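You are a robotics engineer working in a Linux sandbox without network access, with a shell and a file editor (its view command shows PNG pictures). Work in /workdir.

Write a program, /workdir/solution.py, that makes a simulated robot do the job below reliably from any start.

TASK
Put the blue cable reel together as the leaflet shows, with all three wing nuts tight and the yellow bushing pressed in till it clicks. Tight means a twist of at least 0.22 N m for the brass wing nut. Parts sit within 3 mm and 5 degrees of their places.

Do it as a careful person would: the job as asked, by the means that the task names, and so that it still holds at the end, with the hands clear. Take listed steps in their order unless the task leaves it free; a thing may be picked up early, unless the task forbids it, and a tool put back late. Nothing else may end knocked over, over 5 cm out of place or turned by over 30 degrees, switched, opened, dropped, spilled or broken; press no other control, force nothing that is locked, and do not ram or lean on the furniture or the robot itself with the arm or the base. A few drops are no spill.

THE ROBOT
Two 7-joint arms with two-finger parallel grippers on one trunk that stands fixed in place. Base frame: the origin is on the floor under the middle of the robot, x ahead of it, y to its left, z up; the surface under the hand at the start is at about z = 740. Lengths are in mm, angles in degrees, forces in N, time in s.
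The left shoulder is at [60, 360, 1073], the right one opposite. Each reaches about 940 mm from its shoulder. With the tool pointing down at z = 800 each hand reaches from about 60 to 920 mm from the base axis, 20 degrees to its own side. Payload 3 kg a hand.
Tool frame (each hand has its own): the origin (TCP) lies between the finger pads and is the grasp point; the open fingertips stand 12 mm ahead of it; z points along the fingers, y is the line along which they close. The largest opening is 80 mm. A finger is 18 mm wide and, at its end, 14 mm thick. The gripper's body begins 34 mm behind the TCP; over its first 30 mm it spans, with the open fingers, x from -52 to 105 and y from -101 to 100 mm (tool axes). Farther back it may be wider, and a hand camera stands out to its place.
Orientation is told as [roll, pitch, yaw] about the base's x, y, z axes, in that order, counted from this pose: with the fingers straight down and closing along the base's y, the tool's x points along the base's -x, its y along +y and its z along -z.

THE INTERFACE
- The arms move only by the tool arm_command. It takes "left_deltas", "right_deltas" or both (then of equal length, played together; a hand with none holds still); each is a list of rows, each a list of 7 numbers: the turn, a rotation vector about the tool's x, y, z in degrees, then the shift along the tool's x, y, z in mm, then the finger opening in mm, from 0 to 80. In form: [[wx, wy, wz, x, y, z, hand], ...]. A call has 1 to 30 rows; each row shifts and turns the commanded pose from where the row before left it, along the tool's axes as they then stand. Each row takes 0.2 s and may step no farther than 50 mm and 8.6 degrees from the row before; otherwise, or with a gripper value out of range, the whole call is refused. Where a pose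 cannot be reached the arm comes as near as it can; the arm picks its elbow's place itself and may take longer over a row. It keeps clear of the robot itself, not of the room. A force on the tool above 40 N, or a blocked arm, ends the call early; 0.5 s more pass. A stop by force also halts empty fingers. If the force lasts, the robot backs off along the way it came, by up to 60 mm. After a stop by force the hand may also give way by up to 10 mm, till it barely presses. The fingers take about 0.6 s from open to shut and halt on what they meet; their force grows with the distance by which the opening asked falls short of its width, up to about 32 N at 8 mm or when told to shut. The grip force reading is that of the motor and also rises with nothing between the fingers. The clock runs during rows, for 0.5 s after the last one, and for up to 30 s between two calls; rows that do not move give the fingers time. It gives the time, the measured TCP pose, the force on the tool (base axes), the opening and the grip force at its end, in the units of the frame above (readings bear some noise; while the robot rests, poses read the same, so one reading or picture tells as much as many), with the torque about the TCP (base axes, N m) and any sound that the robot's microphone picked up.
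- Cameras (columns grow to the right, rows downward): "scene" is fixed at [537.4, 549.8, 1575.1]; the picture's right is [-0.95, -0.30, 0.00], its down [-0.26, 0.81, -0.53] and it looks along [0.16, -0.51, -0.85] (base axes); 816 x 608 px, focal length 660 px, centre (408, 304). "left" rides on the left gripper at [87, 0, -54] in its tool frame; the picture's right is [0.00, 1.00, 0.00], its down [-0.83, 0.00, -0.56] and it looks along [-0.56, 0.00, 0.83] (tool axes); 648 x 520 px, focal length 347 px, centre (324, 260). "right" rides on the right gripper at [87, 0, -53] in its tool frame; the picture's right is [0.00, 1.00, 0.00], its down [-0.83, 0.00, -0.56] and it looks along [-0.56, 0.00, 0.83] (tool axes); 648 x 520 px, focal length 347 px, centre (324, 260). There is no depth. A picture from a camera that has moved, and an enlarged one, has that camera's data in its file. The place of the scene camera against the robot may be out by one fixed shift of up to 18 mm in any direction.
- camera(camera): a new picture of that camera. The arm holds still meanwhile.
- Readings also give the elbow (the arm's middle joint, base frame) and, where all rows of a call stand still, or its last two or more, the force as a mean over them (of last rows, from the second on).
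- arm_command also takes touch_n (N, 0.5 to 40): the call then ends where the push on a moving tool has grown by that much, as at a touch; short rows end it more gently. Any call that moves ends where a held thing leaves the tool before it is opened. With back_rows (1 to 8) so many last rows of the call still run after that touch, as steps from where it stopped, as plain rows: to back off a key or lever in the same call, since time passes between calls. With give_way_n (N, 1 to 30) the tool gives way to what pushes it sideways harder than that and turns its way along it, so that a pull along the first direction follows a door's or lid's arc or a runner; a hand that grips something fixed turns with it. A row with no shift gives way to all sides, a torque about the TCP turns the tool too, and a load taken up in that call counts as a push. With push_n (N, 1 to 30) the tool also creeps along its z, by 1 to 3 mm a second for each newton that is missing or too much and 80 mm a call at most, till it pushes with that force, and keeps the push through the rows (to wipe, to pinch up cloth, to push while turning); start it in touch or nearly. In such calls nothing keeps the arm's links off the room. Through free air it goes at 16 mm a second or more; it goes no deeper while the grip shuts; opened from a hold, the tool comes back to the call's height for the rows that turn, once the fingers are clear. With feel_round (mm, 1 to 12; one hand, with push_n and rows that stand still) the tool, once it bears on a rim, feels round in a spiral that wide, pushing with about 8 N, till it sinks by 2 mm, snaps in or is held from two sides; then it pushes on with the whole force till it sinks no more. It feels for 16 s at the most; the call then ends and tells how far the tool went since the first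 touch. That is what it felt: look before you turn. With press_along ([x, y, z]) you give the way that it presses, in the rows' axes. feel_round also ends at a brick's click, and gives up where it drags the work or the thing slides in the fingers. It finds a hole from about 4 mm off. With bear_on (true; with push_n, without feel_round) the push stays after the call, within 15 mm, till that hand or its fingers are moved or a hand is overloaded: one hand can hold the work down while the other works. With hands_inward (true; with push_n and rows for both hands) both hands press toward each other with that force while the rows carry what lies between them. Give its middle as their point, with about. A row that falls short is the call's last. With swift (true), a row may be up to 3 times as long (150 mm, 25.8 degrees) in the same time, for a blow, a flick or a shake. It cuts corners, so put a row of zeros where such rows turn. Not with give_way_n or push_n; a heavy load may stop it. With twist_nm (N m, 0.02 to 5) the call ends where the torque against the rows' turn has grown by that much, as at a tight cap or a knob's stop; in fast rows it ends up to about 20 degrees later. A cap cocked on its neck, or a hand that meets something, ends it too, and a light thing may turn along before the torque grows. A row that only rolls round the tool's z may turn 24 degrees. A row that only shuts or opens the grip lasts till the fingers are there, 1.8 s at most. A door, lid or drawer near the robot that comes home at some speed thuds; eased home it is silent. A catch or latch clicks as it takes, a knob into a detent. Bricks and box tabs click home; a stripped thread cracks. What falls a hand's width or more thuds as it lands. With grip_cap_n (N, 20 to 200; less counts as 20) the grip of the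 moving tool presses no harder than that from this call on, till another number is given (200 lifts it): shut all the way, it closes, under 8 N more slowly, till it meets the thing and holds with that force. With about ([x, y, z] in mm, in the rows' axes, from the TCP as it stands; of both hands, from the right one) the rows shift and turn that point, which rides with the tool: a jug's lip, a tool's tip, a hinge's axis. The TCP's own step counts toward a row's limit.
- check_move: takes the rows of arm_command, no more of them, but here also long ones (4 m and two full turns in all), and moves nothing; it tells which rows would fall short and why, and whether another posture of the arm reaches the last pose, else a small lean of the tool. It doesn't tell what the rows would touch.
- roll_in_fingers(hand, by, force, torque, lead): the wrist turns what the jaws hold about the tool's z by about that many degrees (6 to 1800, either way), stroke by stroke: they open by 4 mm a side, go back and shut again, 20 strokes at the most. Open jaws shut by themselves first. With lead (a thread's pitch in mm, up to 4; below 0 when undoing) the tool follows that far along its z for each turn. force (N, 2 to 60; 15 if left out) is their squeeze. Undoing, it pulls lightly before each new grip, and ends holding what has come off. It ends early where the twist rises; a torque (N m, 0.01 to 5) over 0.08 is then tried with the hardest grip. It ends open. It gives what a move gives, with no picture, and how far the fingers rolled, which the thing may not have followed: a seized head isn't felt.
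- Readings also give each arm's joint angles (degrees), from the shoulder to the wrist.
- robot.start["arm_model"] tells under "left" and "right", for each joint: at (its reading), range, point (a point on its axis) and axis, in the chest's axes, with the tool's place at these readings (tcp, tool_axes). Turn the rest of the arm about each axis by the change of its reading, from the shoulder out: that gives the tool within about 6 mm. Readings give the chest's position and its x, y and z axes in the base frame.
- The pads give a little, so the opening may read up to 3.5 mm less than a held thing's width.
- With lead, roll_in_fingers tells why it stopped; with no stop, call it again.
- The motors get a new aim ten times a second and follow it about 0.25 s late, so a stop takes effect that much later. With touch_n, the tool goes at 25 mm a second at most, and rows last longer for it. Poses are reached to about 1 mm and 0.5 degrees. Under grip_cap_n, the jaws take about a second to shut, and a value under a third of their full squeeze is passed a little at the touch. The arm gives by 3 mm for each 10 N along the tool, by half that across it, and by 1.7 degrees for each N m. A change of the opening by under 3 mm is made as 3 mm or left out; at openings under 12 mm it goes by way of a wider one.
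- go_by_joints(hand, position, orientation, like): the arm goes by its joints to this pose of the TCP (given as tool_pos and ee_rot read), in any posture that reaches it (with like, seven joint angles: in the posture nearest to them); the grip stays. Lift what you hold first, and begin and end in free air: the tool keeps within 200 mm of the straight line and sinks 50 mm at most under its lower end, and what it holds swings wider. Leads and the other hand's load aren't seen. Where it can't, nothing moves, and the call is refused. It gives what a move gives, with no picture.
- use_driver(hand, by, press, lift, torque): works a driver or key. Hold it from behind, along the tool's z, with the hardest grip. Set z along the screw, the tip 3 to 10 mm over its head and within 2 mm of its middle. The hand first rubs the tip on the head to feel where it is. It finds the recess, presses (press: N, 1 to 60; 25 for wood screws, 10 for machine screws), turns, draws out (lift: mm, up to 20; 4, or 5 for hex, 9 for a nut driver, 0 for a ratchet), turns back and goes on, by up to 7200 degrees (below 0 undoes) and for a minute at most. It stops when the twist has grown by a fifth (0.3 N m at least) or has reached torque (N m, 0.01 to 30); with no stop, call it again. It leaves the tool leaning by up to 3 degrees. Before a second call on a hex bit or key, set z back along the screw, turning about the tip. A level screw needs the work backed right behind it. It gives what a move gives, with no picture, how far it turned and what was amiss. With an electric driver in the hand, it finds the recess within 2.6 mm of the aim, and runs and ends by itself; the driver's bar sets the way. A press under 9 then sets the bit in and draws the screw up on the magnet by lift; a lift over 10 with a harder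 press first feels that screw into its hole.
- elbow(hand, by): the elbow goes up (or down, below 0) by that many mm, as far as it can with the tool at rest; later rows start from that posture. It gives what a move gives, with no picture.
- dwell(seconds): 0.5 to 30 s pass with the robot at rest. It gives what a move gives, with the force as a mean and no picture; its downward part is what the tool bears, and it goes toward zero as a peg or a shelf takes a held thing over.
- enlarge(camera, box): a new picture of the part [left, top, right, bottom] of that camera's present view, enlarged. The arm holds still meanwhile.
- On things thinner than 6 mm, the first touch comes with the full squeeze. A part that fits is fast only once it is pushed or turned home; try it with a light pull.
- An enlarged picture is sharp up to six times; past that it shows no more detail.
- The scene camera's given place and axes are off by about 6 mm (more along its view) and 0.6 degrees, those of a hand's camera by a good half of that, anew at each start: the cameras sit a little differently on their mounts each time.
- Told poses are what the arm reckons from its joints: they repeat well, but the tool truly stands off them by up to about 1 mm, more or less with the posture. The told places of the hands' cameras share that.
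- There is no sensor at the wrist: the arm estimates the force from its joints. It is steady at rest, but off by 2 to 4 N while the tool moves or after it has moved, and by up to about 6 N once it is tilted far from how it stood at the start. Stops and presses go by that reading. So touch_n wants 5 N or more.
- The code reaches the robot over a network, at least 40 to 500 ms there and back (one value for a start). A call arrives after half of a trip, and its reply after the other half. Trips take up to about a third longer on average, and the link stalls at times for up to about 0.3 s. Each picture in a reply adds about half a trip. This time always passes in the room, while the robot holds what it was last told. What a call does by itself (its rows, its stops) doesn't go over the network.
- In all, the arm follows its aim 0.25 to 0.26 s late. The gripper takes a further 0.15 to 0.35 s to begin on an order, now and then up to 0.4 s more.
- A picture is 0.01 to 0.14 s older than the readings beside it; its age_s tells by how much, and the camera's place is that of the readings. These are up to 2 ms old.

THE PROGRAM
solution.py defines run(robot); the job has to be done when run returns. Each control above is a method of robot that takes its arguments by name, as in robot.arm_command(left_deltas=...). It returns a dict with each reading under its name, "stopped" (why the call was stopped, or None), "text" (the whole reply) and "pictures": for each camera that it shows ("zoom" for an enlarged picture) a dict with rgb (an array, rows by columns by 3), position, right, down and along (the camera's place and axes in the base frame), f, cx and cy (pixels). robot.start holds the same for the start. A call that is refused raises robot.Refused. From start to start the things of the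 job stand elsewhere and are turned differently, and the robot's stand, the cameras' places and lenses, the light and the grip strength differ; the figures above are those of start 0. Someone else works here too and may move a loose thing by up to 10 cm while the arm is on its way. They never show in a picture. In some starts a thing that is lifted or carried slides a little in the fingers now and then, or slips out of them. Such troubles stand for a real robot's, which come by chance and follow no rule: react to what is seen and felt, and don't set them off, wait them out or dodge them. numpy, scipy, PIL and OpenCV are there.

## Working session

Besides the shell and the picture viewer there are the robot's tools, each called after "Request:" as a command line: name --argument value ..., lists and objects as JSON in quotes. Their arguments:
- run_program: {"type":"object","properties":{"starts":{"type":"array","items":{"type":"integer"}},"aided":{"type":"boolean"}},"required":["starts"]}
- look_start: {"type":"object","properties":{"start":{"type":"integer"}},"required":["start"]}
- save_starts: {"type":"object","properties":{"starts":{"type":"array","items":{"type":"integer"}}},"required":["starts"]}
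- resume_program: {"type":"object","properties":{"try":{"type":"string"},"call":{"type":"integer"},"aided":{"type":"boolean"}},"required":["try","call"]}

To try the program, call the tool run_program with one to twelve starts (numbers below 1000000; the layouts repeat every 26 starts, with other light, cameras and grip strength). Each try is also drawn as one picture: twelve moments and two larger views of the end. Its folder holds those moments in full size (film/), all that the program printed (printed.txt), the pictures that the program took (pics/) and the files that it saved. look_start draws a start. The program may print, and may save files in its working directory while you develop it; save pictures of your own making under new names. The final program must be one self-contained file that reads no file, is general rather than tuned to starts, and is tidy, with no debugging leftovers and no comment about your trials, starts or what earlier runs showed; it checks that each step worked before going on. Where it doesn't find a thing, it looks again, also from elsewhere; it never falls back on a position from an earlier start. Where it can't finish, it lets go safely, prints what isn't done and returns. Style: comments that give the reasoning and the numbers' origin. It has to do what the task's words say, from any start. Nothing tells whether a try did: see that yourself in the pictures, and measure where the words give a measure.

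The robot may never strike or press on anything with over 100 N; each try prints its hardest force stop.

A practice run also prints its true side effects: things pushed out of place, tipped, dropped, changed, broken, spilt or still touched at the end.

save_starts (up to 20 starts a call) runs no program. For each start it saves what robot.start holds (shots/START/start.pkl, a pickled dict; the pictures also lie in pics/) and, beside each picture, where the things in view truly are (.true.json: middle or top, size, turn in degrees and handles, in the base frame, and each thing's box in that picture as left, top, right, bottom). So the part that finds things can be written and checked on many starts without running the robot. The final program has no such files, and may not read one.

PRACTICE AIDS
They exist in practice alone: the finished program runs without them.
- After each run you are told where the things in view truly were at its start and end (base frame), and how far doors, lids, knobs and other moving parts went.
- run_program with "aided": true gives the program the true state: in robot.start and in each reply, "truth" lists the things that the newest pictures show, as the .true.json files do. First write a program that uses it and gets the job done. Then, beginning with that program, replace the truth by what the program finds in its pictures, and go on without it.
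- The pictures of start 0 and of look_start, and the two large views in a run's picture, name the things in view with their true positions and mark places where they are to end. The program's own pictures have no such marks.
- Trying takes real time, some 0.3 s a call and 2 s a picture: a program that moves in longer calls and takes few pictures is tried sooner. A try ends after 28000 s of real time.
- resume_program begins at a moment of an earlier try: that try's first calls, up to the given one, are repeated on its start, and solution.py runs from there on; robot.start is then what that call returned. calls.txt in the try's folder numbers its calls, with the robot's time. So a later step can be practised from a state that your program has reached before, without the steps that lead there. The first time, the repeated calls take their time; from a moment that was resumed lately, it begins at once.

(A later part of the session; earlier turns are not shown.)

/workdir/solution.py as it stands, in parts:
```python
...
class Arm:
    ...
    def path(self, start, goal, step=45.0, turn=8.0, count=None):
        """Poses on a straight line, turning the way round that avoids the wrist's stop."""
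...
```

View /workdir/pics/m.png

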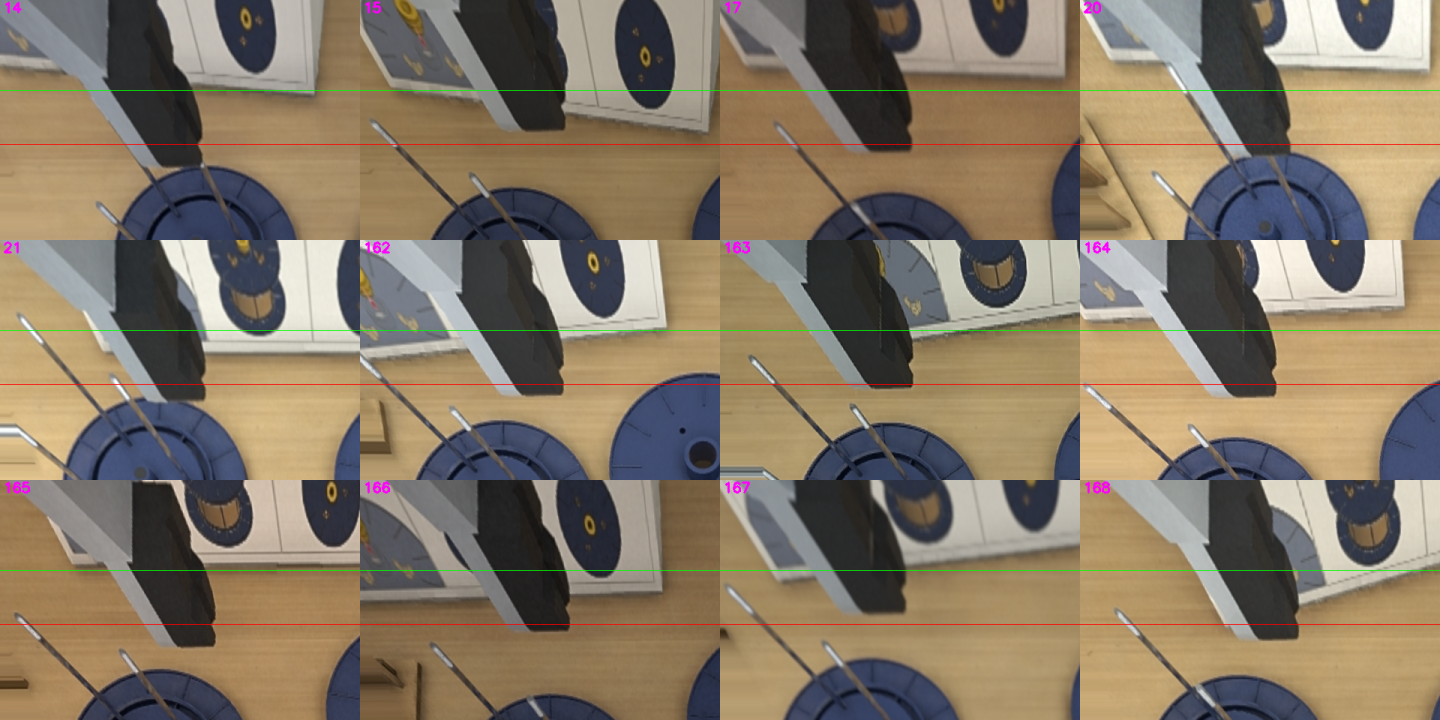

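Request:
run_program --starts '[25,47,189,190,191,192,193,194,208,209,210,211]'

```text
start 25: the program ran to its end; ended at 990 s after 486 calls; force stops 0; side effects: none; picture: runs/068_start25/film.png
truly, at the start (base frame, mm): lower reel flange middle [730.0, 1.0, 801.0], turned -80.0 degrees; barrel stave middle [749.0, 336.0, 795.0], turned -62.0 degrees; barrel stave middle [804.0, 366.0, 795.0], turned -62.0 degrees; barrel stave middle [860.0, 396.0, 795.0], turned -62.0 degrees; barrel stave middle [798.0, 244.0, 795.0], turned -62.0 degrees; barrel stave middle [853.0, 274.0, 795.0], turned -62.0 degrees; barrel stave middle [909.0, 304.0, 795.0], turned -62.0 degrees; axle tube middle [652.0, 202.0, 785.0], turned -67.0 degrees; upper reel flange middle [793.0, -352.0, 755.0], turned -72.0 degrees; axle bushing middle [593.0, -195.0, 751.0], turned -82.0 degrees; brass wing nut middle [574.0, 301.0, 749.0], turned -120.0 degrees; brass wing nut middle [623.0, 401.0, 749.0], turned -87.0 degrees; brass wing nut middle [573.0, -255.0, 749.0], turned -57.0 degrees; stave comb middle [830.0, 320.0, 752.0], turned -62.0 degrees
truly, at the end (base frame, mm): lower reel flange middle [710.0, 0.0, 801.0], turned -94.0 degrees; barrel stave middle [740.0, -61.0, 795.0], turned -153.0 degrees; barrel stave middle [680.0, 60.0, 795.0], turned 27.0 degrees; barrel stave middle [747.0, 56.0, 795.0], turned -33.0 degrees; barrel stave middle [672.0, -56.0, 795.0], turned 146.0 degrees; axle tube middle [710.0, 0.0, 802.0], turned -102.0 degrees; upper reel flange middle [711.0, 0.0, 851.0], turned -95.0 degrees; axle bushing middle [711.0, 0.0, 866.0], turned -58.0 degrees; brass wing nut middle [759.0, 23.0, 860.0], turned -146.0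 degrees; brass wing nut middle [665.0, 31.0, 860.0], turned -145.0 degrees; brass wing nut middle [706.0, -54.0, 860.0], turned -128.0 degrees; stave comb middle [830.0, 320.0, 752.0], turned -62.0 degrees
A wing nut is tight at 0.78 N m.
A wing nut is tight at 0.54 N m.
A wing nut is tight at 0.81 N m.
The reel is together.

start 47: the program ran to its end; ended at 956 s after 483 calls; force stops 0; side effects: none; picture: runs/068_start47/film.png
truly, at the start (base frame, mm): lower reel flange middle [782.0, 28.0, 801.0], turned -93.0 degrees; barrel stave middle [757.0, 402.0, 795.0], turned -119.0 degrees; barrel stave middle [812.0, 372.0, 795.0], turned -119.0 degrees; barrel stave middle [867.0, 341.0, 795.0], turned -119.0 degrees; barrel stave middle [707.0, 311.0, 795.0], turned -119.0 degrees; barrel stave middle [762.0, 281.0, 795.0], turned -119.0 degrees; barrel stave middle [817.0, 250.0, 795.0], turned -119.0 degrees; axle tube middle [607.0, 154.0, 785.0], turned -98.0 degrees; upper reel flange middle [790.0, -326.0, 755.0], turned -99.0 degrees; axle bushing middle [604.0, -96.0, 751.0], turned -119.0 degrees; brass wing nut middle [594.0, 289.0, 749.0], turned -98.0 degrees; brass wing nut middle [628.0, 346.0, 749.0], turned -97.0 degrees; brass wing nut middle [612.0, -242.0, 749.0], turned -120.0 degrees
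truly, at the end (base frame, mm): lower reel flange middle [681.0, 76.0, 801.0], turned -86.0 degrees; barrel stave middle [652.0, 15.0, 795.0], turned 155.0 degrees; barrel stave middle [614.0, 71.0, 795.0], turned 95.0 degrees; barrel stave middle [720.0, 20.0, 795.0], turned -145.0 degrees; axle tube middle [681.0, 76.0, 802.0], turned -123.0 degrees; upper reel flange middle [682.0, 75.0, 851.0], turned -87.0 degrees; brass wing nut middle [726.0, 106.0, 860.0], turned -139.0 degrees; brass wing nut middle [632.0, 99.0, 860.0], turned -145.0 degrees; brass wing nut middle [685.0, 22.0, 860.0], turned -138.0 degrees; stave comb middle [788.0, 326.0, 752.0], turned -119.0 degrees
A wing nut is tight at 0.76 N m.
A wing nut is tight at 0.44 N m.
A wing nut is tight at 0.74 N m.
The reel is together.

start 189: the program ran to its end; ended at 1064 s after 490 calls; force stops 0; side effects: none; picture: runs/068_start189/film.png
truly, at the start (base frame, mm): lower reel flange middle [747.0, 7.0, 801.0], turned -86.0 degrees; barrel stave middle [734.0, 346.0, 795.0], turned -60.0 degrees; barrel stave middle [789.0, 377.0, 795.0], turned -60.0 degrees; barrel stave middle [844.0, 409.0, 795.0], turned -60.0 degrees; barrel stave middle [786.0, 256.0, 795.0], turned -60.0 degrees; barrel stave middle [841.0, 287.0, 795.0], turned -60.0 degrees; barrel stave middle [895.0, 318.0, 795.0], turned -60.0 degrees; axle tube middle [631.0, 178.0, 785.0], turned -69.0 degrees; upper reel flange middle [790.0, -327.0, 755.0], turned -88.0 degrees; axle bushing middle [617.0, -209.0, 751.0], turned -93.0 degrees; brass wing nut middle [580.0, 312.0, 749.0], turned -87.0 degrees; brass wing nut middle [586.0, 241.0, 749.0], turned -75.0 degrees; brass wing nut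 middle [585.0, -271.0, 749.0], turned -87.0 degrees
truly, at the end (base frame, mm): lower reel flange middle [712.0, 2.0, 801.0], turned -95.0 degrees; barrel stave middle [742.0, -59.0, 795.0], turned -154.0 degrees; barrel stave middle [645.0, 7.0, 795.0], turned 87.0 degrees; barrel stave middle [780.0, -3.0, 795.0], turned -94.0 degrees; barrel stave middle [675.0, -54.0, 795.0], turned 146.0 degrees; axle tube middle [713.0, 1.0, 802.0], turned -104.0 degrees; upper reel flange middle [714.0, 3.0, 851.0], turned -95.0 degrees; axle bushing middle [714.0, 3.0, 866.0], turned -73.0 degrees; brass wing nut middle [668.0, 32.0, 860.0], turned -146.0 degrees; brass wing nut middle [761.0, 25.0, 860.0], turned -145.0 degrees; brass wing nut middle [708.0, -52.0, 860.0], turned -169.0 degrees; stave comb middle [816.0, 333.0, 752.0], turned -60.0 degrees
Trying again: the upper flange is not where it was.
A wing nut is tight at 0.49 N m.
A wing nut is tight at 0.65 N m.
A wing nut is tight at 0.44 N m.
The reel is together.

start 190: the program ran to its end; ended at 890 s after 453 calls; force stops 0; side effects: none; picture: runs/068_start190/film.png
truly, at the start (base frame, mm): lower reel flange middle [728.0, 27.0, 801.0], turned -81.0 degrees; barrel stave middle [710.0, 368.0, 795.0], turned -81.0 degrees; barrel stave middle [772.0, 377.0, 795.0], turned -81.0 degrees; barrel stave middle [835.0, 387.0, 795.0], turned -81.0 degrees; barrel stave middle [726.0, 265.0, 795.0], turned -81.0 degrees; barrel stave middle [788.0, 275.0, 795.0], turned -81.0 degrees; barrel stave middle [850.0, 284.0, 795.0], turned -81.0 degrees; axle tube middle [626.0, 206.0, 785.0], turned -92.0 degrees; upper reel flange middle [801.0, -281.0, 755.0], turned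 -80.0 degrees; axle bushing middle [622.0, -195.0, 751.0], turned -105.0 degrees; brass wing nut middle [634.0, 291.0, 749.0], turned -109.0 degrees; brass wing nut middle [632.0, 371.0, 749.0], turned -77.0 degrees; brass wing nut middle [615.0, -267.0, 749.0], turned -59.0 degrees; stave comb middle [781.0, 326.0, 752.0], turned -81.0 degrees
truly, at the end (base frame, mm): lower reel flange middle [706.0, 18.0, 801.0], turned -94.0 degrees; barrel stave middle [669.0, -38.0, 795.0], turned 147.0 degrees; barrel stave middle [639.0, 22.0, 795.0], turned 88.0 degrees; barrel stave middle [675.0, 78.0, 795.0], turned 28.0 degrees; barrel stave middle [742.0, 75.0, 795.0], turned -32.0 degrees; barrel stave middle [736.0, -42.0, 795.0], turned -153.0 degrees; axle tube middle [706.0, 18.0, 802.0], turned -126.0 degrees; upper reel flange middle [707.0, 19.0, 851.0], turned -94.0 degrees; axle bushing middle [707.0, 19.0, 866.0], turned -78.0 degrees; brass wing nut middle [754.0, 42.0, 860.0], turned -144.0 degrees; brass wing nut middle [661.0, 48.0, 860.0], turned -146.0 degrees; brass wing nut middle [702.0, -36.0, 860.0], turned -145.0 degrees; stave comb middle [781.0, 326.0, 752.0], turned -81.0 degrees
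A wing nut is tight at 0.84 N m.
A wing nut is tight at 0.94 N m.
A wing nut is tight at 0.77 N m.
The reel is together.

start 191: the program ran to its end; ended at 1115 s after 538 calls; force stops 0; side effects: none; picture: runs/068_start191/film.png
truly, at the start (base frame, mm): lower reel flange middle [739.0, 19.0, 801.0], turned -79.0 degrees; barrel stave middle [754.0, 396.0, 795.0], turned -110.0 degrees; barrel stave middle [813.0, 374.0, 795.0], turned -110.0 degrees; barrel stave middle [872.0, 353.0, 795.0], turned -110.0 degrees; barrel stave middle [718.0, 298.0, 795.0], turned -110.0 degrees; barrel stave middle [777.0, 277.0, 795.0], turned -110.0 degrees; barrel stave middle [836.0, 255.0, 795.0], turned -110.0 degrees; axle tube middle [632.0, 200.0, 785.0], turned -104.0 degrees; upper reel flange middle [801.0, -316.0, 755.0], turned -70.0 degrees; axle bushing middle [587.0, -186.0, 751.0], turned -93.0 degrees; brass wing nut middle [570.0, 207.0, 749.0], turned -81.0 degrees; brass wing nut middle [566.0, 357.0, 749.0], turned -113.0 degrees; brass wing nut middle [607.0, -275.0, 749.0], turned -119.0 degrees; stave comb middle [796.0, 325.0, 752.0], turned -110.0 degrees
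truly, at the end (base frame, mm): lower reel flange middle [712.0, 4.0, 801.0], turned -94.0 degrees; barrel stave middle [675.0, -52.0, 795.0], turned 147.0 degrees; barrel stave middle [743.0, -56.0, 795.0], turned -153.0 degrees; axle tube middle [712.0, 4.0, 802.0], turned -138.0 degrees; upper reel flange middle [713.0, 4.0, 851.0], turned -94.0 degrees; brass wing nut middle [761.0, 28.0, 860.0], turned -145.0 degrees; brass wing nut middle [668.0, 34.0, 860.0], turned -146.0 degrees; brass wing nut middle [709.0, -50.0, 860.0], turned -145.0 degrees; stave comb middle [796.0, 325.0, 752.0], turned -110.0 degrees
Trying again: the stave has slipped out of the fingers.
A wing nut is tight at 0.65 N m.
A wing nut is tight at 0.48 N m.
Trying again: the wing nut has slipped out of the fingers.
A wing nut is tight at 0.50 N m.
The reel is together.

start 192: the program ran to its end; ended at 975 s after 464 calls; force stops 0; side effects: none; picture: runs/068_start192/film.png
truly, at the start (base frame, mm): lower reel flange middle [709.0, -21.0, 801.0], turned -89.0 degrees; barrel stave middle [722.0, 312.0, 795.0], turned -92.0 degrees; barrel stave middle [785.0, 311.0, 795.0], turned -92.0 degrees; barrel stave middle [848.0, 309.0, 795.0], turned -92.0 degrees; barrel stave middle [719.0, 208.0, 795.0], turned -92.0 degrees; barrel stave middle [782.0, 207.0, 795.0], turned -92.0 degrees; barrel stave middle [845.0, 205.0, 795.0], turned -92.0 degrees; axle tube middle [619.0, 164.0, 785.0], turned -96.0 degrees; upper reel flange middle [789.0, -318.0, 755.0], turned -93.0 degrees; axle bushing middle [603.0, -197.0, 751.0], turned -90.0 degrees; brass wing nut middle [593.0, 293.0, 749.0], turned -86.0 degrees; brass wing nut middle [654.0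, 297.0, 749.0], turned -62.0 degrees; brass wing nut middle [581.0, -272.0, 749.0], turned -91.0 degrees; stave comb middle [785.0, 259.0, 752.0], turned -92.0 degrees
truly, at the end (base frame, mm): lower reel flange middle [693.0, -18.0, 801.0], turned -96.0 degrees; barrel stave middle [654.0, -73.0, 795.0], turned 145.0 degrees; barrel stave middle [626.0, -11.0, 795.0], turned 85.0 degrees; barrel stave middle [721.0, -80.0, 795.0], turned -155.0 degrees; axle tube middle [692.0, -18.0, 802.0], turned -132.0 degrees; upper reel flange middle [694.0, -19.0, 851.0], turned -97.0 degrees; brass wing nut middle [742.0, 4.0, 860.0], turned -146.0 degrees; brass wing nut middle [649.0, 14.0, 860.0], turned -146.0 degrees; brass wing nut middle [687.0, -72.0, 860.0], turned 174.0 degrees; stave comb middle [785.0, 259.0, 752.0], turned -92.0 degrees
A wing nut is tight at 0.79 N m.
A wing nut is tight at 0.42 N m.
A wing nut is tight at 0.65 N m.
The reel is together.

start 193: the program ran to its end; ended at 923 s after 465 calls; force stops 0; side effects: none; picture: runs/068_start193/film.png
truly, at the start (base frame, mm): lower reel flange middle [751.0, 31.0, 801.0], turned -90.0 degrees; barrel stave middle [725.0, 339.0, 795.0], turned -76.0 degrees; barrel stave middle [786.0, 354.0, 795.0], turned -76.0 degrees; barrel stave middle [848.0, 369.0, 795.0], turned -76.0 degrees; barrel stave middle [751.0, 238.0, 795.0], turned -76.0 degrees; barrel stave middle [812.0, 253.0, 795.0], turned -76.0 degrees; barrel stave middle [873.0, 268.0, 795.0], turned -76.0 degrees; axle tube middle [628.0, 188.0, 785.0], turned -68.0 degrees; upper reel flange middle [806.0, -347.0, 755.0], turned -107.0 degrees; axle bushing middle [576.0, -205.0, 751.0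], turned -89.0 degrees; brass wing nut middle [581.0, 245.0, 749.0], turned -122.0 degrees; brass wing nut middle [612.0, 386.0, 749.0], turned -89.0 degrees; brass wing nut middle [622.0, -289.0, 749.0], turned -83.0 degrees
truly, at the end (base frame, mm): lower reel flange middle [712.0, 6.0, 801.0], turned -94.0 degrees; barrel stave middle [675.0, -50.0, 795.0], turned 147.0 degrees; barrel stave middle [742.0, -54.0, 795.0], turned -153.0 degrees; axle tube middle [712.0, 6.0, 802.0], turned -72.0 degrees; upper reel flange middle [712.0, 7.0, 851.0], turned -93.0 degrees; axle bushing middle [712.0, 7.0, 866.0], turned -65.0 degrees; brass wing nut middle [760.0, 30.0, 860.0], turned -140.0 degrees; brass wing nut middle [667.0, 36.0, 860.0], turned -145.0 degrees; brass wing nut middle [708.0, -48.0, 860.0], turned -147.0 degrees; stave comb middle [800.0, 304.0, 752.0], turned -76.0 degrees
A wing nut is tight at 0.45 N m.
A wing nut is tight at 0.38 N m.
A wing nut is tight at 0.59 N m.
The reel is together.

start 194: the program ran to its end; ended at 1034 s after 536 calls; force stops 0; side effects: none; picture: runs/068_start194/film.png
truly, at the start (base frame, mm): lower reel flange middle [730.0, 21.0, 801.0], turned -103.0 degrees; barrel stave middle [686.0, 389.0, 795.0], turned -91.0 degrees; barrel stave middle [749.0, 388.0, 795.0], turned -91.0 degrees; barrel stave middle [812.0, 387.0, 795.0], turned -91.0 degrees; barrel stave middle [684.0, 285.0, 795.0], turned -91.0 degrees; barrel stave middle [747.0, 284.0, 795.0], turned -91.0 degrees; barrel stave middle [810.0, 283.0, 795.0], turned -91.0 degrees; axle tube middle [596.0, 228.0, 785.0], turned -102.0 degrees; upper reel flange middle [762.0, -345.0, 755.0], turned -91.0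 degrees; axle bushing middle [707.0, -168.0, 751.0], turned -87.0 degrees; brass wing nut middle [668.0, 198.0, 749.0], turned -98.0 degrees; brass wing nut middle [568.0, 309.0, 749.0], turned -99.0 degrees; brass wing nut middle [573.0, -266.0, 749.0], turned -74.0 degrees; stave comb middle [749.0, 336.0, 752.0], turned -91.0 degrees
truly, at the end (base frame, mm): lower reel flange middle [668.0, 61.0, 801.0], turned -89.0 degrees; barrel stave middle [601.0, 59.0, 795.0], turned 91.0 degrees; barrel stave middle [637.0, 2.0, 795.0], turned 152.0 degrees; barrel stave middle [704.0, 4.0, 795.0], turned -148.0 degrees; axle tube middle [668.0, 61.0, 802.0], turned -100.0 degrees; upper reel flange middle [669.0, 60.0, 851.0], turned -89.0 degrees; axle bushing middle [669.0, 60.0, 866.0], turned -53.0 degrees; brass wing nut middle [714.0, 89.0, 860.0], turned -140.0 degrees; brass wing nut middle [621.0, 87.0, 860.0], turned -140.0 degrees; brass wing nut middle [670.0, 7.0, 860.0], turned -141.0 degrees; stave comb middle [749.0, 336.0, 752.0], turned -91.0 degrees
A wing nut is tight at 0.51 N m.
A wing nut is tight at 0.52 N m.
A wing nut is tight at 0.70 N m.
Trying again: the bushing is not where it was.
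The reel is together.

start 208: the program ran to its end; ended at 928 s after 484 calls; force stops 0; side effects: none; picture: runs/068_start208/film.png
truly, at the start (base frame, mm): lower reel flange middle [765.0, 8.0, 801.0], turned -101.0 degrees; barrel stave middle [698.0, 344.0, 795.0], turned -73.0 degrees; barrel stave middle [759.0, 362.0, 795.0], turned -73.0 degrees; barrel stave middle [819.0, 381.0, 795.0], turned -73.0 degrees; barrel stave middle [729.0, 244.0, 795.0], turned -73.0 degrees; barrel stave middle [789.0, 263.0, 795.0], turned -73.0 degrees; barrel stave middle [849.0, 281.0, 795.0], turned -73.0 degrees; axle tube middle [620.0, 215.0, 785.0], turned -95.0 degrees; upper reel flange middle [829.0, -282.0, 755.0], turned -84.0 degrees; axle bushing middle [652.0, -250.0, 751.0], turned -75.0 degrees; brass wing nut middle [578.0, 243.0, 749.0], turned -91.0 degrees; brass wing nut middle [566.0, 371.0, 749.0], turned -105.0 degrees; brass wing nut middle [648.0, -346.0, 749.0], turned -108.0 degrees; stave comb middle [775.0, 313.0, 752.0], turned -73.0 degrees
truly, at the end (base frame, mm): lower reel flange middle [709.0, 3.0, 801.0], turned -98.0 degrees; barrel stave middle [668.0, -51.0, 795.0], turned 142.0 degrees; barrel stave middle [643.0, 11.0, 795.0], turned 83.0 degrees; barrel stave middle [735.0, -60.0, 795.0], turned -157.0 degrees; axle tube middle [709.0, 3.0, 802.0], turned -102.0 degrees; upper reel flange middle [710.0, 3.0, 851.0], turned -99.0 degrees; axle bushing middle [710.0, 3.0, 866.0], turned -53.0 degrees; brass wing nut middle [759.0, 23.0, 860.0], turned -147.0 degrees; brass wing nut middle [666.0, 36.0, 860.0], turned -145.0 degrees; brass wing nut middle [702.0, -51.0, 860.0], turned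 -171.0 degrees; stave comb middle [775.0, 313.0, 752.0], turned -73.0 degrees
A wing nut is tight at 0.57 N m.
A wing nut is tight at 0.56 N m.
A wing nut is tight at 0.44 N m.
The reel is together.

start 209: the program ran to its end; ended at 1047 s after 505 calls; force stops 0; side effects: none; picture: runs/068_start209/film.png
truly, at the start (base frame, mm): lower reel flange middle [788.0, 23.0, 801.0], turned -102.0 degrees; barrel stave middle [721.0, 380.0, 795.0], turned -90.0 degrees; barrel stave middle [784.0, 380.0, 795.0], turned -90.0 degrees; barrel stave middle [847.0, 381.0, 795.0], turned -90.0 degrees; barrel stave middle [721.0, 276.0, 795.0], turned -90.0 degrees; barrel stave middle [784.0, 276.0, 795.0], turned -90.0 degrees; barrel stave middle [847.0, 277.0, 795.0], turned -90.0 degrees; axle tube middle [586.0, 104.0, 785.0], turned -72.0 degrees; upper reel flange middle [820.0, -292.0, 755.0], turned -90.0 degrees; axle bushing middle [654.0, -192.0, 751.0], turned -116.0 degrees; brass wing nut middle [568.0, 273.0, 749.0], turned -126.0 degrees; brass wing nut middle [590.0, 345.0, 749.0], turned -87.0 degrees; brass wing nut middle [556.0, -160.0, 749.0], turned -87.0 degrees; stave comb middle [785.0, 328.0, 752.0], turned -90.0 degrees
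truly, at the end (base frame, mm): lower reel flange middle [719.0, 2.0, 801.0], turned -91.0 degrees; barrel stave middle [685.0, -56.0, 795.0], turned 150.0 degrees; barrel stave middle [652.0, 2.0, 795.0], turned 90.0 degrees; barrel stave middle [686.0, 60.0, 795.0], turned 30.0 degrees; barrel stave middle [753.0, -57.0, 795.0], turned -150.0 degrees; axle tube middle [719.0, 2.0, 802.0], turned -73.0 degrees; upper reel flange middle [720.0, 1.0, 851.0], turned -91.0 degrees; brass wing nut middle [766.0, 28.0, 860.0], turned -146.0 degrees; brass wing nut middle [673.0, 29.0, 860.0], turned -145.0 degrees; brass wing nut middle [718.0, -52.0, 860.0], turned -135.0 degrees; stave comb middle [785.0, 328.0, 752.0], turned -90.0 degrees
A wing nut is tight at 0.47 N m.
Trying again: the wing nut is not where it was.
A wing nut is tight at 0.42 N m.
A wing nut is tight at 0.57 N m.
The reel is together.

start 210: the program ran to its end; ended at 929 s after 479 calls; force stops 0; side effects: none; picture: runs/068_start210/film.png
truly, at the start (base frame, mm): lower reel flange middle [725.0, 18.0, 801.0], turned -98.0 degrees; barrel stave middle [733.0, 374.0, 795.0], turned -70.0 degrees; barrel stave middle [792.0, 396.0, 795.0], turned -70.0 degrees; barrel stave middle [851.0, 418.0, 795.0], turned -70.0 degrees; barrel stave middle [770.0, 276.0, 795.0], turned -70.0 degrees; barrel stave middle [829.0, 298.0, 795.0], turned -70.0 degrees; barrel stave middle [888.0, 320.0, 795.0], turned -70.0 degrees; axle tube middle [642.0, 225.0, 785.0], turned -107.0 degrees; upper reel flange middle [824.0, -306.0, 755.0], turned -80.0 degrees; axle bushing middle [600.0, -175.0, 751.0], turned -75.0 degrees; brass wing nut middle [653.0, 289.0, 749.0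], turned -73.0 degrees; brass wing nut middle [599.0, 307.0, 749.0], turned -105.0 degrees; brass wing nut middle [644.0, -234.0, 749.0], turned -109.0 degrees
truly, at the end (base frame, mm): lower reel flange middle [714.0, 8.0, 801.0], turned -93.0 degrees; barrel stave middle [677.0, -48.0, 795.0], turned 147.0 degrees; barrel stave middle [683.0, 68.0, 795.0], turned 28.0 degrees; barrel stave middle [750.0, 65.0, 795.0], turned -32.0 degrees; barrel stave middle [745.0, -52.0, 795.0], turned -152.0 degrees; axle tube middle [714.0, 7.0, 802.0], turned -111.0 degrees; upper reel flange middle [714.0, 8.0, 851.0], turned -93.0 degrees; axle bushing middle [714.0, 8.0, 866.0], turned -49.0 degrees; brass wing nut middle [762.0, 32.0, 860.0], turned -146.0 degrees; brass wing nut middle [669.0, 37.0, 860.0], turned -145.0 degrees; brass wing nut middle [711.0, -46.0, 860.0], turned -134.0 degrees; stave comb middle [812.0, 348.0, 752.0], turned -69.0 degrees
A wing nut is tight at 0.33 N m.
A wing nut is tight at 0.49 N m.
A wing nut is tight at 0.63 N m.
The reel is together.

start 211: the program ran to its end; ended at 963 s after 479 calls; force stops 0; side effects: none; picture: runs/068_start211/film.png
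truly, at the start (base frame, mm): lower reel flange middle [710.0, 9.0, 801.0], turned -108.0 degrees; barrel stave middle [732.0, 370.0, 795.0], turned -107.0 degrees; barrel stave middle [793.0, 352.0, 795.0], turned -107.0 degrees; barrel stave middle [853.0, 333.0, 795.0], turned -107.0 degrees; barrel stave middle [702.0, 271.0, 795.0], turned -107.0 degrees; barrel stave middle [762.0, 252.0, 795.0], turned -107.0 degrees; barrel stave middle [823.0, 234.0, 795.0], turned -107.0 degrees; axle tube middle [601.0, 231.0, 785.0], turned -94.0 degrees; upper reel flange middle [812.0, -316.0, 755.0], turned -83.0 degrees; axle bushing middle [576.0, -190.0, 751.0], turned -76.0 degrees; brass wing nut middle [609.0, -319.0, 749.0], turned -129.0 degrees
truly, at the end (base frame, mm): lower reel flange middle [699.0, 5.0, 801.0], turned -96.0 degrees; barrel stave middle [671.0, 66.0, 795.0], turned 26.0 degrees; barrel stave middle [660.0, -50.0, 795.0], turned 145.0 degrees; barrel stave middle [728.0, -56.0, 795.0], turned -155.0 degrees; barrel stave middle [739.0, 60.0, 795.0], turned -36.0 degrees; axle tube middle [699.0, 6.0, 802.0], turned -101.0 degrees; upper reel flange middle [700.0, 5.0, 851.0], turned -97.0 degrees; axle bushing middle [700.0, 5.0, 866.0], turned -53.0 degrees; brass wing nut middle [748.0, 28.0, 860.0], turned -145.0 degrees; brass wing nut middle [655.0, 37.0, 860.0], turned -146.0 degrees; brass wing nut middle [694.0, -48.0, 860.0], turned -137.0 degrees; stave comb middle [779.0, 302.0, 752.0], turned -107.0 degrees
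A wing nut is tight at 0.73 N m.
A wing nut is tight at 0.90 N m.
A wing nut is tight at 0.59 N m.
The reel is together.
```

```bash
cd /workdir; ls runs | grep '^068' ; wc -l solution.py; md5sum solution.py; for d in runs/068_start*; do echo $d; ls $d | tr '\n' ' '; echo; ls $d/pics | grep -v json | tail -3 | tr '\n' ' '; echo; done
```

```text
068_start189
068_start190
068_start191
068_start192
068_start193
068_start194
068_start208
068_start209
068_start210
068_start211
068_start25
068_start47
2136 solution.py
c1502c5ef2b479252d936fd21deea83a  solution.py
runs/068_start189
calls.txt film film.png pics printed.txt solution.py 
518_right.png 524_right.png 539_right.png 
runs/068_start190
calls.txt film film.png pics printed.txt solution.py 
472_right.png 479_right.png 496_right.png 
runs/068_start191
calls.txt film film.png pics printed.txt solution.py 
563_right.png 571_right.png 585_right.png 
runs/068_start192
calls.txt film film.png pics printed.txt solution.py 
485_right.png 492_right.png 509_right.png 
runs/068_start193
calls.txt film film.png pics printed.txt solution.py 
491_right.png 498_right.png 513_right.png 
runs/068_start194
calls.txt film film.png pics printed.txt solution.py 
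562_right.png 570_right.png 586_right.png 
runs/068_start208
calls.txt film film.png pics printed.txt solution.py 
506_right.png 513_right.png 532_right.png 
runs/068_start209
calls.txt film film.png pics printed.txt solution.py 
533_right.png 541_right.png 555_right.png 
runs/068_start210
calls.txt film film.png pics printed.txt solution.py 
501_right.png 508_right.png 525_right.png 
runs/068_start211
calls.txt film film.png pics printed.txt solution.py 
504_right.png 511_right.png 525_right.png 
runs/068_start25
calls.txt film film.png pics printed.txt solution.py 
509_right.png 516_right.png 531_right.png 
runs/068_start47
calls.txt film film.png pics printed.txt solution.py 
505_right.png 513_right.png 527_right.png 
```

```bash
cd /workdir; for d in runs/068_start*; do cmp $d/solution.py solution.py && echo same $d; done
python3 - <<'E'
import glob, os
from PIL import Image, ImageDraw
ds = sorted(glob.glob('runs/068_start*'), key=lambda d:int(d.split('start')[1]))
W,H=440,400
m = Image.new('RGB',(W*4,H*3))
for i,d in enumerate(ds):
    ps = sorted([p for p in glob.glob(d+'/pics/*.png') if 'scene' not in p], key=lambda p:int(os.path.basename(p).split('_')[0]))
    im = Image.open(ps[-1]).convert('RGB').crop((104,40,544,440))
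    ImageDraw.Draw(im).text((5,5), d.split('_')[1], fill=(255,0,0))
    m.paste(im,((i%4)*W,(i//4)*H))
m.save('/tmp/m068.png')
E
for d in runs/068_start*; do echo "== $d"; tail -8 $d/printed.txt; done
```

```text
same runs/068_start189
same runs/068_start190
same runs/068_start191
same runs/068_start192
same runs/068_start193
same runs/068_start194
same runs/068_start208
same runs/068_start209
same runs/068_start210
same runs/068_start211
same runs/068_start25
same runs/068_start47
== runs/068_start189
Trying again: the upper flange is not where it was.
A wing nut is tight at 0.49 N m.
A wing nut is tight at 0.65 N m.
A wing nut is tight at 0.44 N m.
The reel is together.
== runs/068_start190
A wing nut is tight at 0.84 N m.
A wing nut is tight at 0.94 N m.
A wing nut is tight at 0.77 N m.
The reel is together.
== runs/068_start191
Trying again: the stave has slipped out of the fingers.
A wing nut is tight at 0.65 N m.
A wing nut is tight at 0.48 N m.
Trying again: the wing nut has slipped out of the fingers.
A wing nut is tight at 0.50 N m.
The reel is together.
== runs/068_start192
A wing nut is tight at 0.79 N m.
A wing nut is tight at 0.42 N m.
A wing nut is tight at 0.65 N m.
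The reel is together.
== runs/068_start193
A wing nut is tight at 0.45 N m.
A wing nut is tight at 0.38 N m.
A wing nut is tight at 0.59 N m.
The reel is together.
== runs/068_start194
A wing nut is tight at 0.51 N m.
A wing nut is tight at 0.52 N m.
A wing nut is tight at 0.70 N m.
Trying again: the bushing is not where it was.
The reel is together.
== runs/068_start208
A wing nut is tight at 0.57 N m.
A wing nut is tight at 0.56 N m.
A wing nut is tight at 0.44 N m.
The reel is together.
== runs/068_start209
A wing nut is tight at 0.47 N m.
Trying again: the wing nut is not where it was.
A wing nut is tight at 0.42 N m.
A wing nut is tight at 0.57 N m.
The reel is together.
== runs/068_start210
A wing nut is tight at 0.33 N m.
A wing nut is tight at 0.49 N m.
A wing nut is tight at 0.63 N m.
The reel is together.
== runs/068_start211
A wing nut is tight at 0.73 N m.
A wing nut is tight at 0.90 N m.
A wing nut is tight at 0.59 N m.
The reel is together.
== runs/068_start25
A wing nut is tight at 0.78 N m.
A wing nut is tight at 0.54 N m.
A wing nut is tight at 0.81 N m.
The reel is together.
== runs/068_start47
A wing nut is tight at 0.76 N m.
A wing nut is tight at 0.44 N m.
A wing nut is tight at 0.74 N m.
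The reel is together.
```

View /tmp/m068.png

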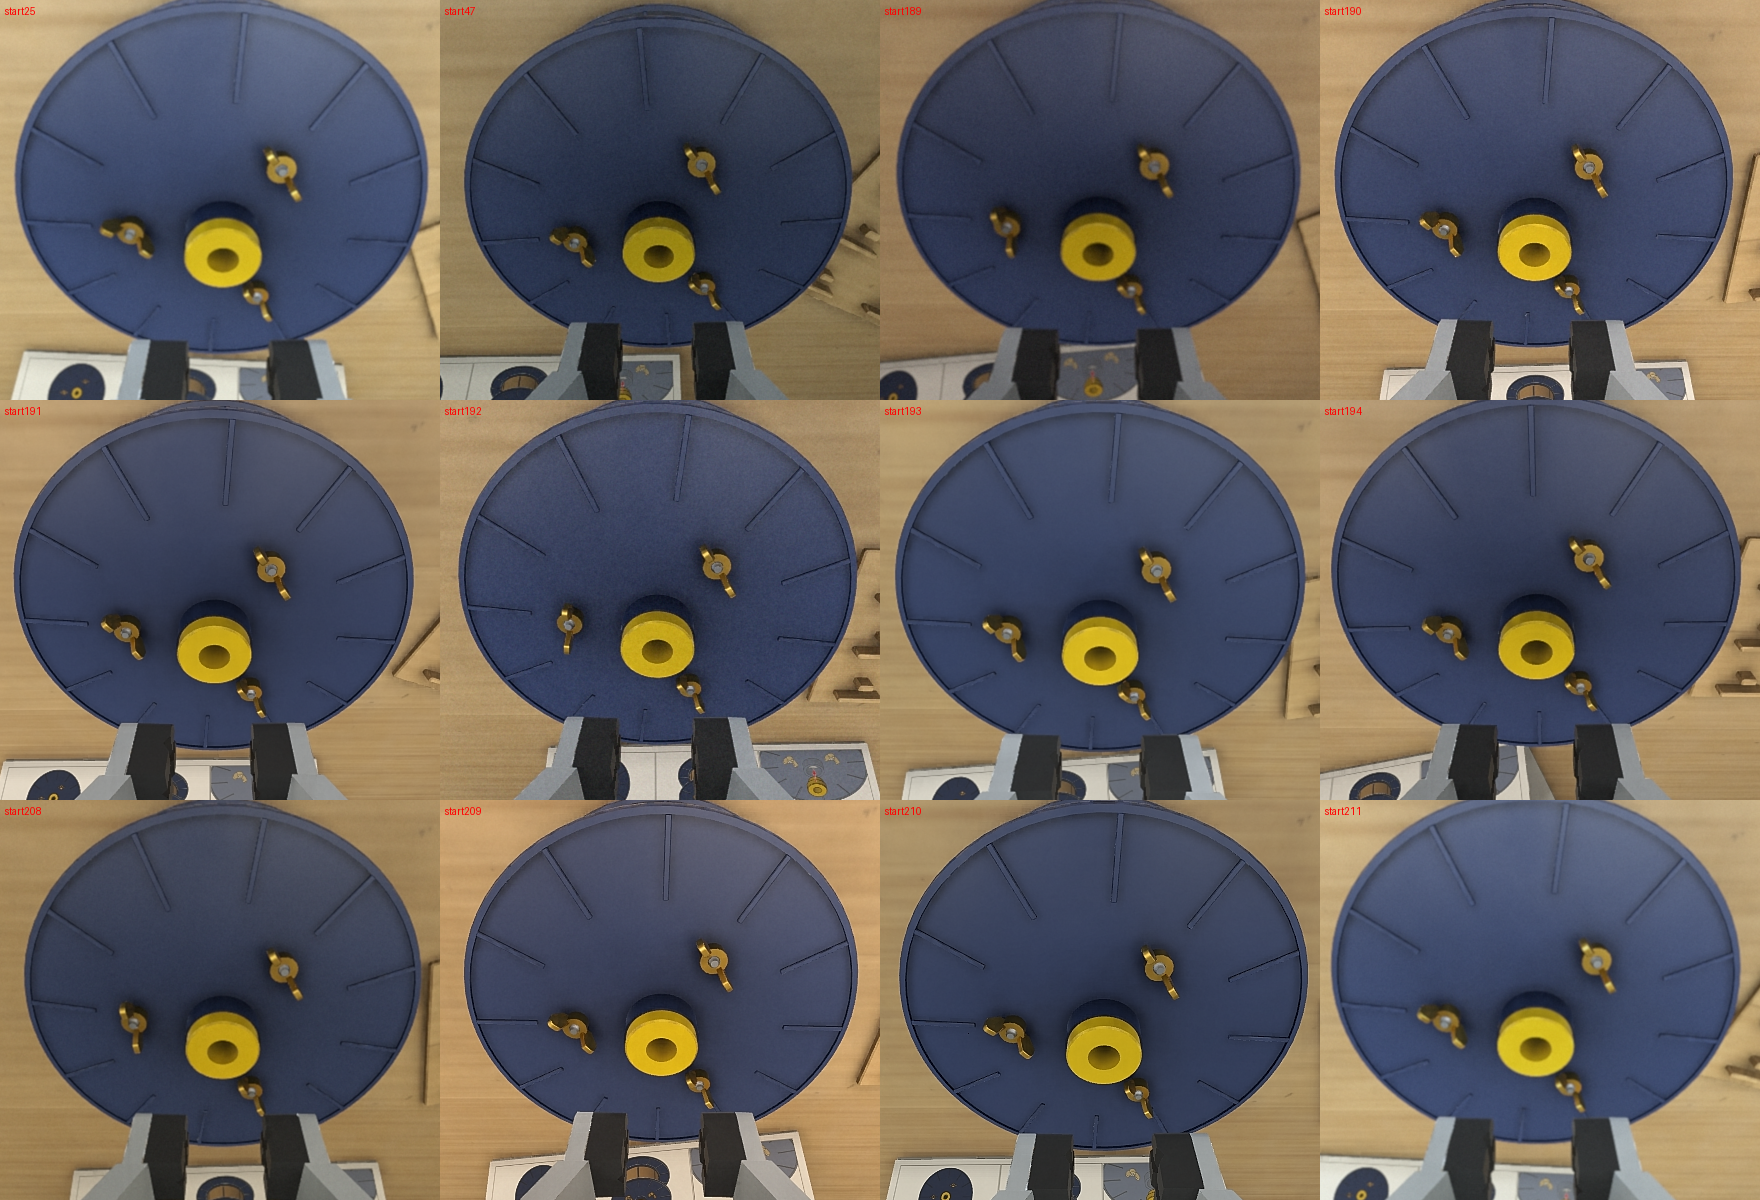

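```bash
cd /workdir; grep -nE "open\(|pickle|truth|imwrite|\.save\(|np\.load|DEBUG|debug|TODO|start [0-9]|trial|earlier run|import " solution.py | head -30; python3 -m py_compile solution.py && echo compiles; grep -n -i "click" solution.py; tail -22 runs/068_start47/calls.txt | cut -c1-220; for d in runs/068_start*; do echo $d $(grep -ci click $d/calls.txt); done
```

```text
9:import collections
10:import contextlib
11:import functools
12:import itertools
13:import re
15:import cv2
16:import numpy as np
17:from numpy.linalg import inv, norm
18:from scipy.ndimage import binary_erosion, gaussian_filter1d, maximum_filter
19:from scipy.spatial.transform import Rotation
578:        def misses(trial):
579:            return np.concatenate([np.sum((views[i].pixels(apply(to_camera(trial, i), edge_sets[i][:, :3]))
598:                          lambda trial, _: camera @ nudge(*trial) @ local, sigma)
794:            trials = shaken(poses, blur * random.uniform(0.1, 1, (keep, 1)))
795:            trial_scores = rate(part, trials, views, fields)
796:            poses[trial_scores > scores] = trials[trial_scores > scores]
797:            scores = np.maximum(scores, trial_scores)
846:                              lambda trial, i: cameras[i] @ nudge(*trial) @ inv(middle), sigma)
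compiles
919:        self.clicked = False                # whether something was heard to snap in during its moves
974:            self.clicked |= bool(re.search("heard:.*(snap|click)", reply["text"]))
2057:        """Presses on the bushing's cap until it clicks."""
2062:            if arm.clicked:
2071:                if arm.clicked or arm.press(step):
2073:        if not arm.clicked:
2074:            raise Stuck("the bushing does not click")
2080:        arm.clicked = False
2111:        # A bushing that has clicked must not be pulled at again, so this last look is only for the report.
2114:            raise Stuck("the bushing has clicked, but is not seen in its place")
462 926.9 s arm_command
463 928.1 s arm_command
464 928.2 s camera
465 929.4 s arm_command
466 930.8 s arm_command
467 932.6 s arm_command
468 934.0 s arm_command
469 935.2 s arm_command
470 936.8 s arm_command
471 939.0 s arm_command
472 940.0 s arm_command
473 941.0 s arm_command
474 942.0 s arm_command
475 943.0 s arm_command
476 944.0 s arm_command
477 946.6 s arm_command
478 946.7 s camera
479 948.5 s arm_command
480 951.7 s arm_command
481 952.5 s arm_command
482 954.7 s go_by_joints
483 955.7 s arm_command
runs/068_start189 0
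runs/068_start190 0
runs/068_start191 0
runs/068_start192 0
runs/068_start193 0
runs/068_start194 0
runs/068_start208 0
runs/068_start209 0
runs/068_start210 0
runs/068_start211 0
runs/068_start25 0
runs/068_start47 0
```

```bash
cd /workdir; sed -n 2052,2136p solution.py
```

```text
            raise Astray(nut, "does not get tight")
        print(f"A wing nut is tight at {winding.twist:.2f} N m.")
        self.note_fitted(nut, upright(seat[:2, 3], DECK - TABLE, heading((inv(self.reel) @ nut.pose)[:3, 0])))

    def press_home(self, arm, bushing, seat):
        """Presses on the bushing's cap until it clicks."""
        tool = hand_pose(apply(self.reel @ seat, (Bushing.height + FINGERTIP) * UP), yaw_and_lean(arm.pose)[0])
        # The arm was measured to give by 0.65 mm a newton. Short steps add 4 N each, up to the robot's
        # own stop at 40 N; long ones overrun that stop by up to 12 N, for the stiffest fit of 45 N.
        for step in (2.5, 8, 8):
            if arm.clicked:
                break
            arm.go(nudge(z=10) @ tool, step=6)
            # Opened by 22 mm, the fingertips bear on the cap on both sides of its bore.
            arm.set_grip(22)
            arm.move(nudge(z=-6) @ tool, step=2, touch_n=6)
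            if abs(arm.pose - tool)[2, 3] > 4:
                raise Astray(bushing, "is not felt in the collar")
            for _ in range(int(40 / step)):
                if arm.clicked or arm.press(step):
                    break
        if not arm.clicked:
            raise Stuck("the bushing does not click")

    def fit_bushing(self):
        bushing = self.things(Bushing)[0]
        self.look_at_reel(self.arm_on(bushing.pose[1, 3]))
        arm, seat = self.take(bushing.pose[1, 3], bushing, SEATS[Bushing])
        arm.clicked = False
        # Set in the collar it rests 1 mm over its seat, with its cap 12 mm over its foot.
        self.insert(arm, nudge(z=1) @ seat, nudge(z=22), 11)
        arm.set_grip(arm.width + 12)
        self.press_home(arm, bushing, seat)
        self.note_fitted(bushing, seat)
        arm.rise()

    def remaining(self):
        """The parts still to be fitted, in the leaflet's order, each with its step."""
        order = ((Tube, 1, self.fit_tube), (Stave, 6, self.fit_stave), (UpperFlange, 1, self.fit_upper_flange),
                 (Nut, 3, self.fit_nut), (Bushing, 1, self.fit_bushing))
        return [(part, step) for part, count, step in order for _ in range(count - len(self.seats(part)))]

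    def assemble(self):
        self.get_ready()
        # A part that slips or is moved is an everyday matter; being stuck gets three more tries in all.
        patience = {Astray: 18, Stuck: 3}
        upset = False
        while self.remaining():
            try:
                if upset:
                    self.recover()
                upset = False
                self.remaining()[0][1]()
            except (Astray, Stuck) as mishap:
                upset, self.busy = True, getattr(mishap, "thing", self.busy)
                patience[type(mishap)] -= 1
                if patience[type(mishap)] < 0:
                    raise
                print(f"Trying again: {mishap}.")
        # A bushing that has clicked must not be pulled at again, so this last look is only for the report.
        arm = self.inner_arm()
        if not any(self.is_seated(self.look_at_reel(arm, yaw * arm.outward), *self.fitted[-1]) for yaw in (0, -70)):
            raise Stuck("the bushing has clicked, but is not seen in its place")

    def withdraw(self):
        """Takes the hands away. What is still held is let go only once it rests on something."""
        with contextlib.suppress(Stuck, Astray):
            self.free_hands()
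        for arm in self.arms:
            with contextlib.suppress(Stuck, Astray):
                if arm.thing:
                    arm.move(at_height(arm.aim, TABLE), step=5, touch_n=6)
                    arm.set_grip(arm.hold.opening)
                arm.park()


def run(robot):
    job = Assembly(robot)
    try:
        job.assemble()
        print("The reel is together.")
    except Exception as reason:     # whatever it is, the hands have to be taken away and the state told
        undone = ", ".join(part.name for part, _ in job.remaining()) or "nothing"
        print(f"Stopped: {reason}. Not fitted: {undone}.")
    job.withdraw()
```

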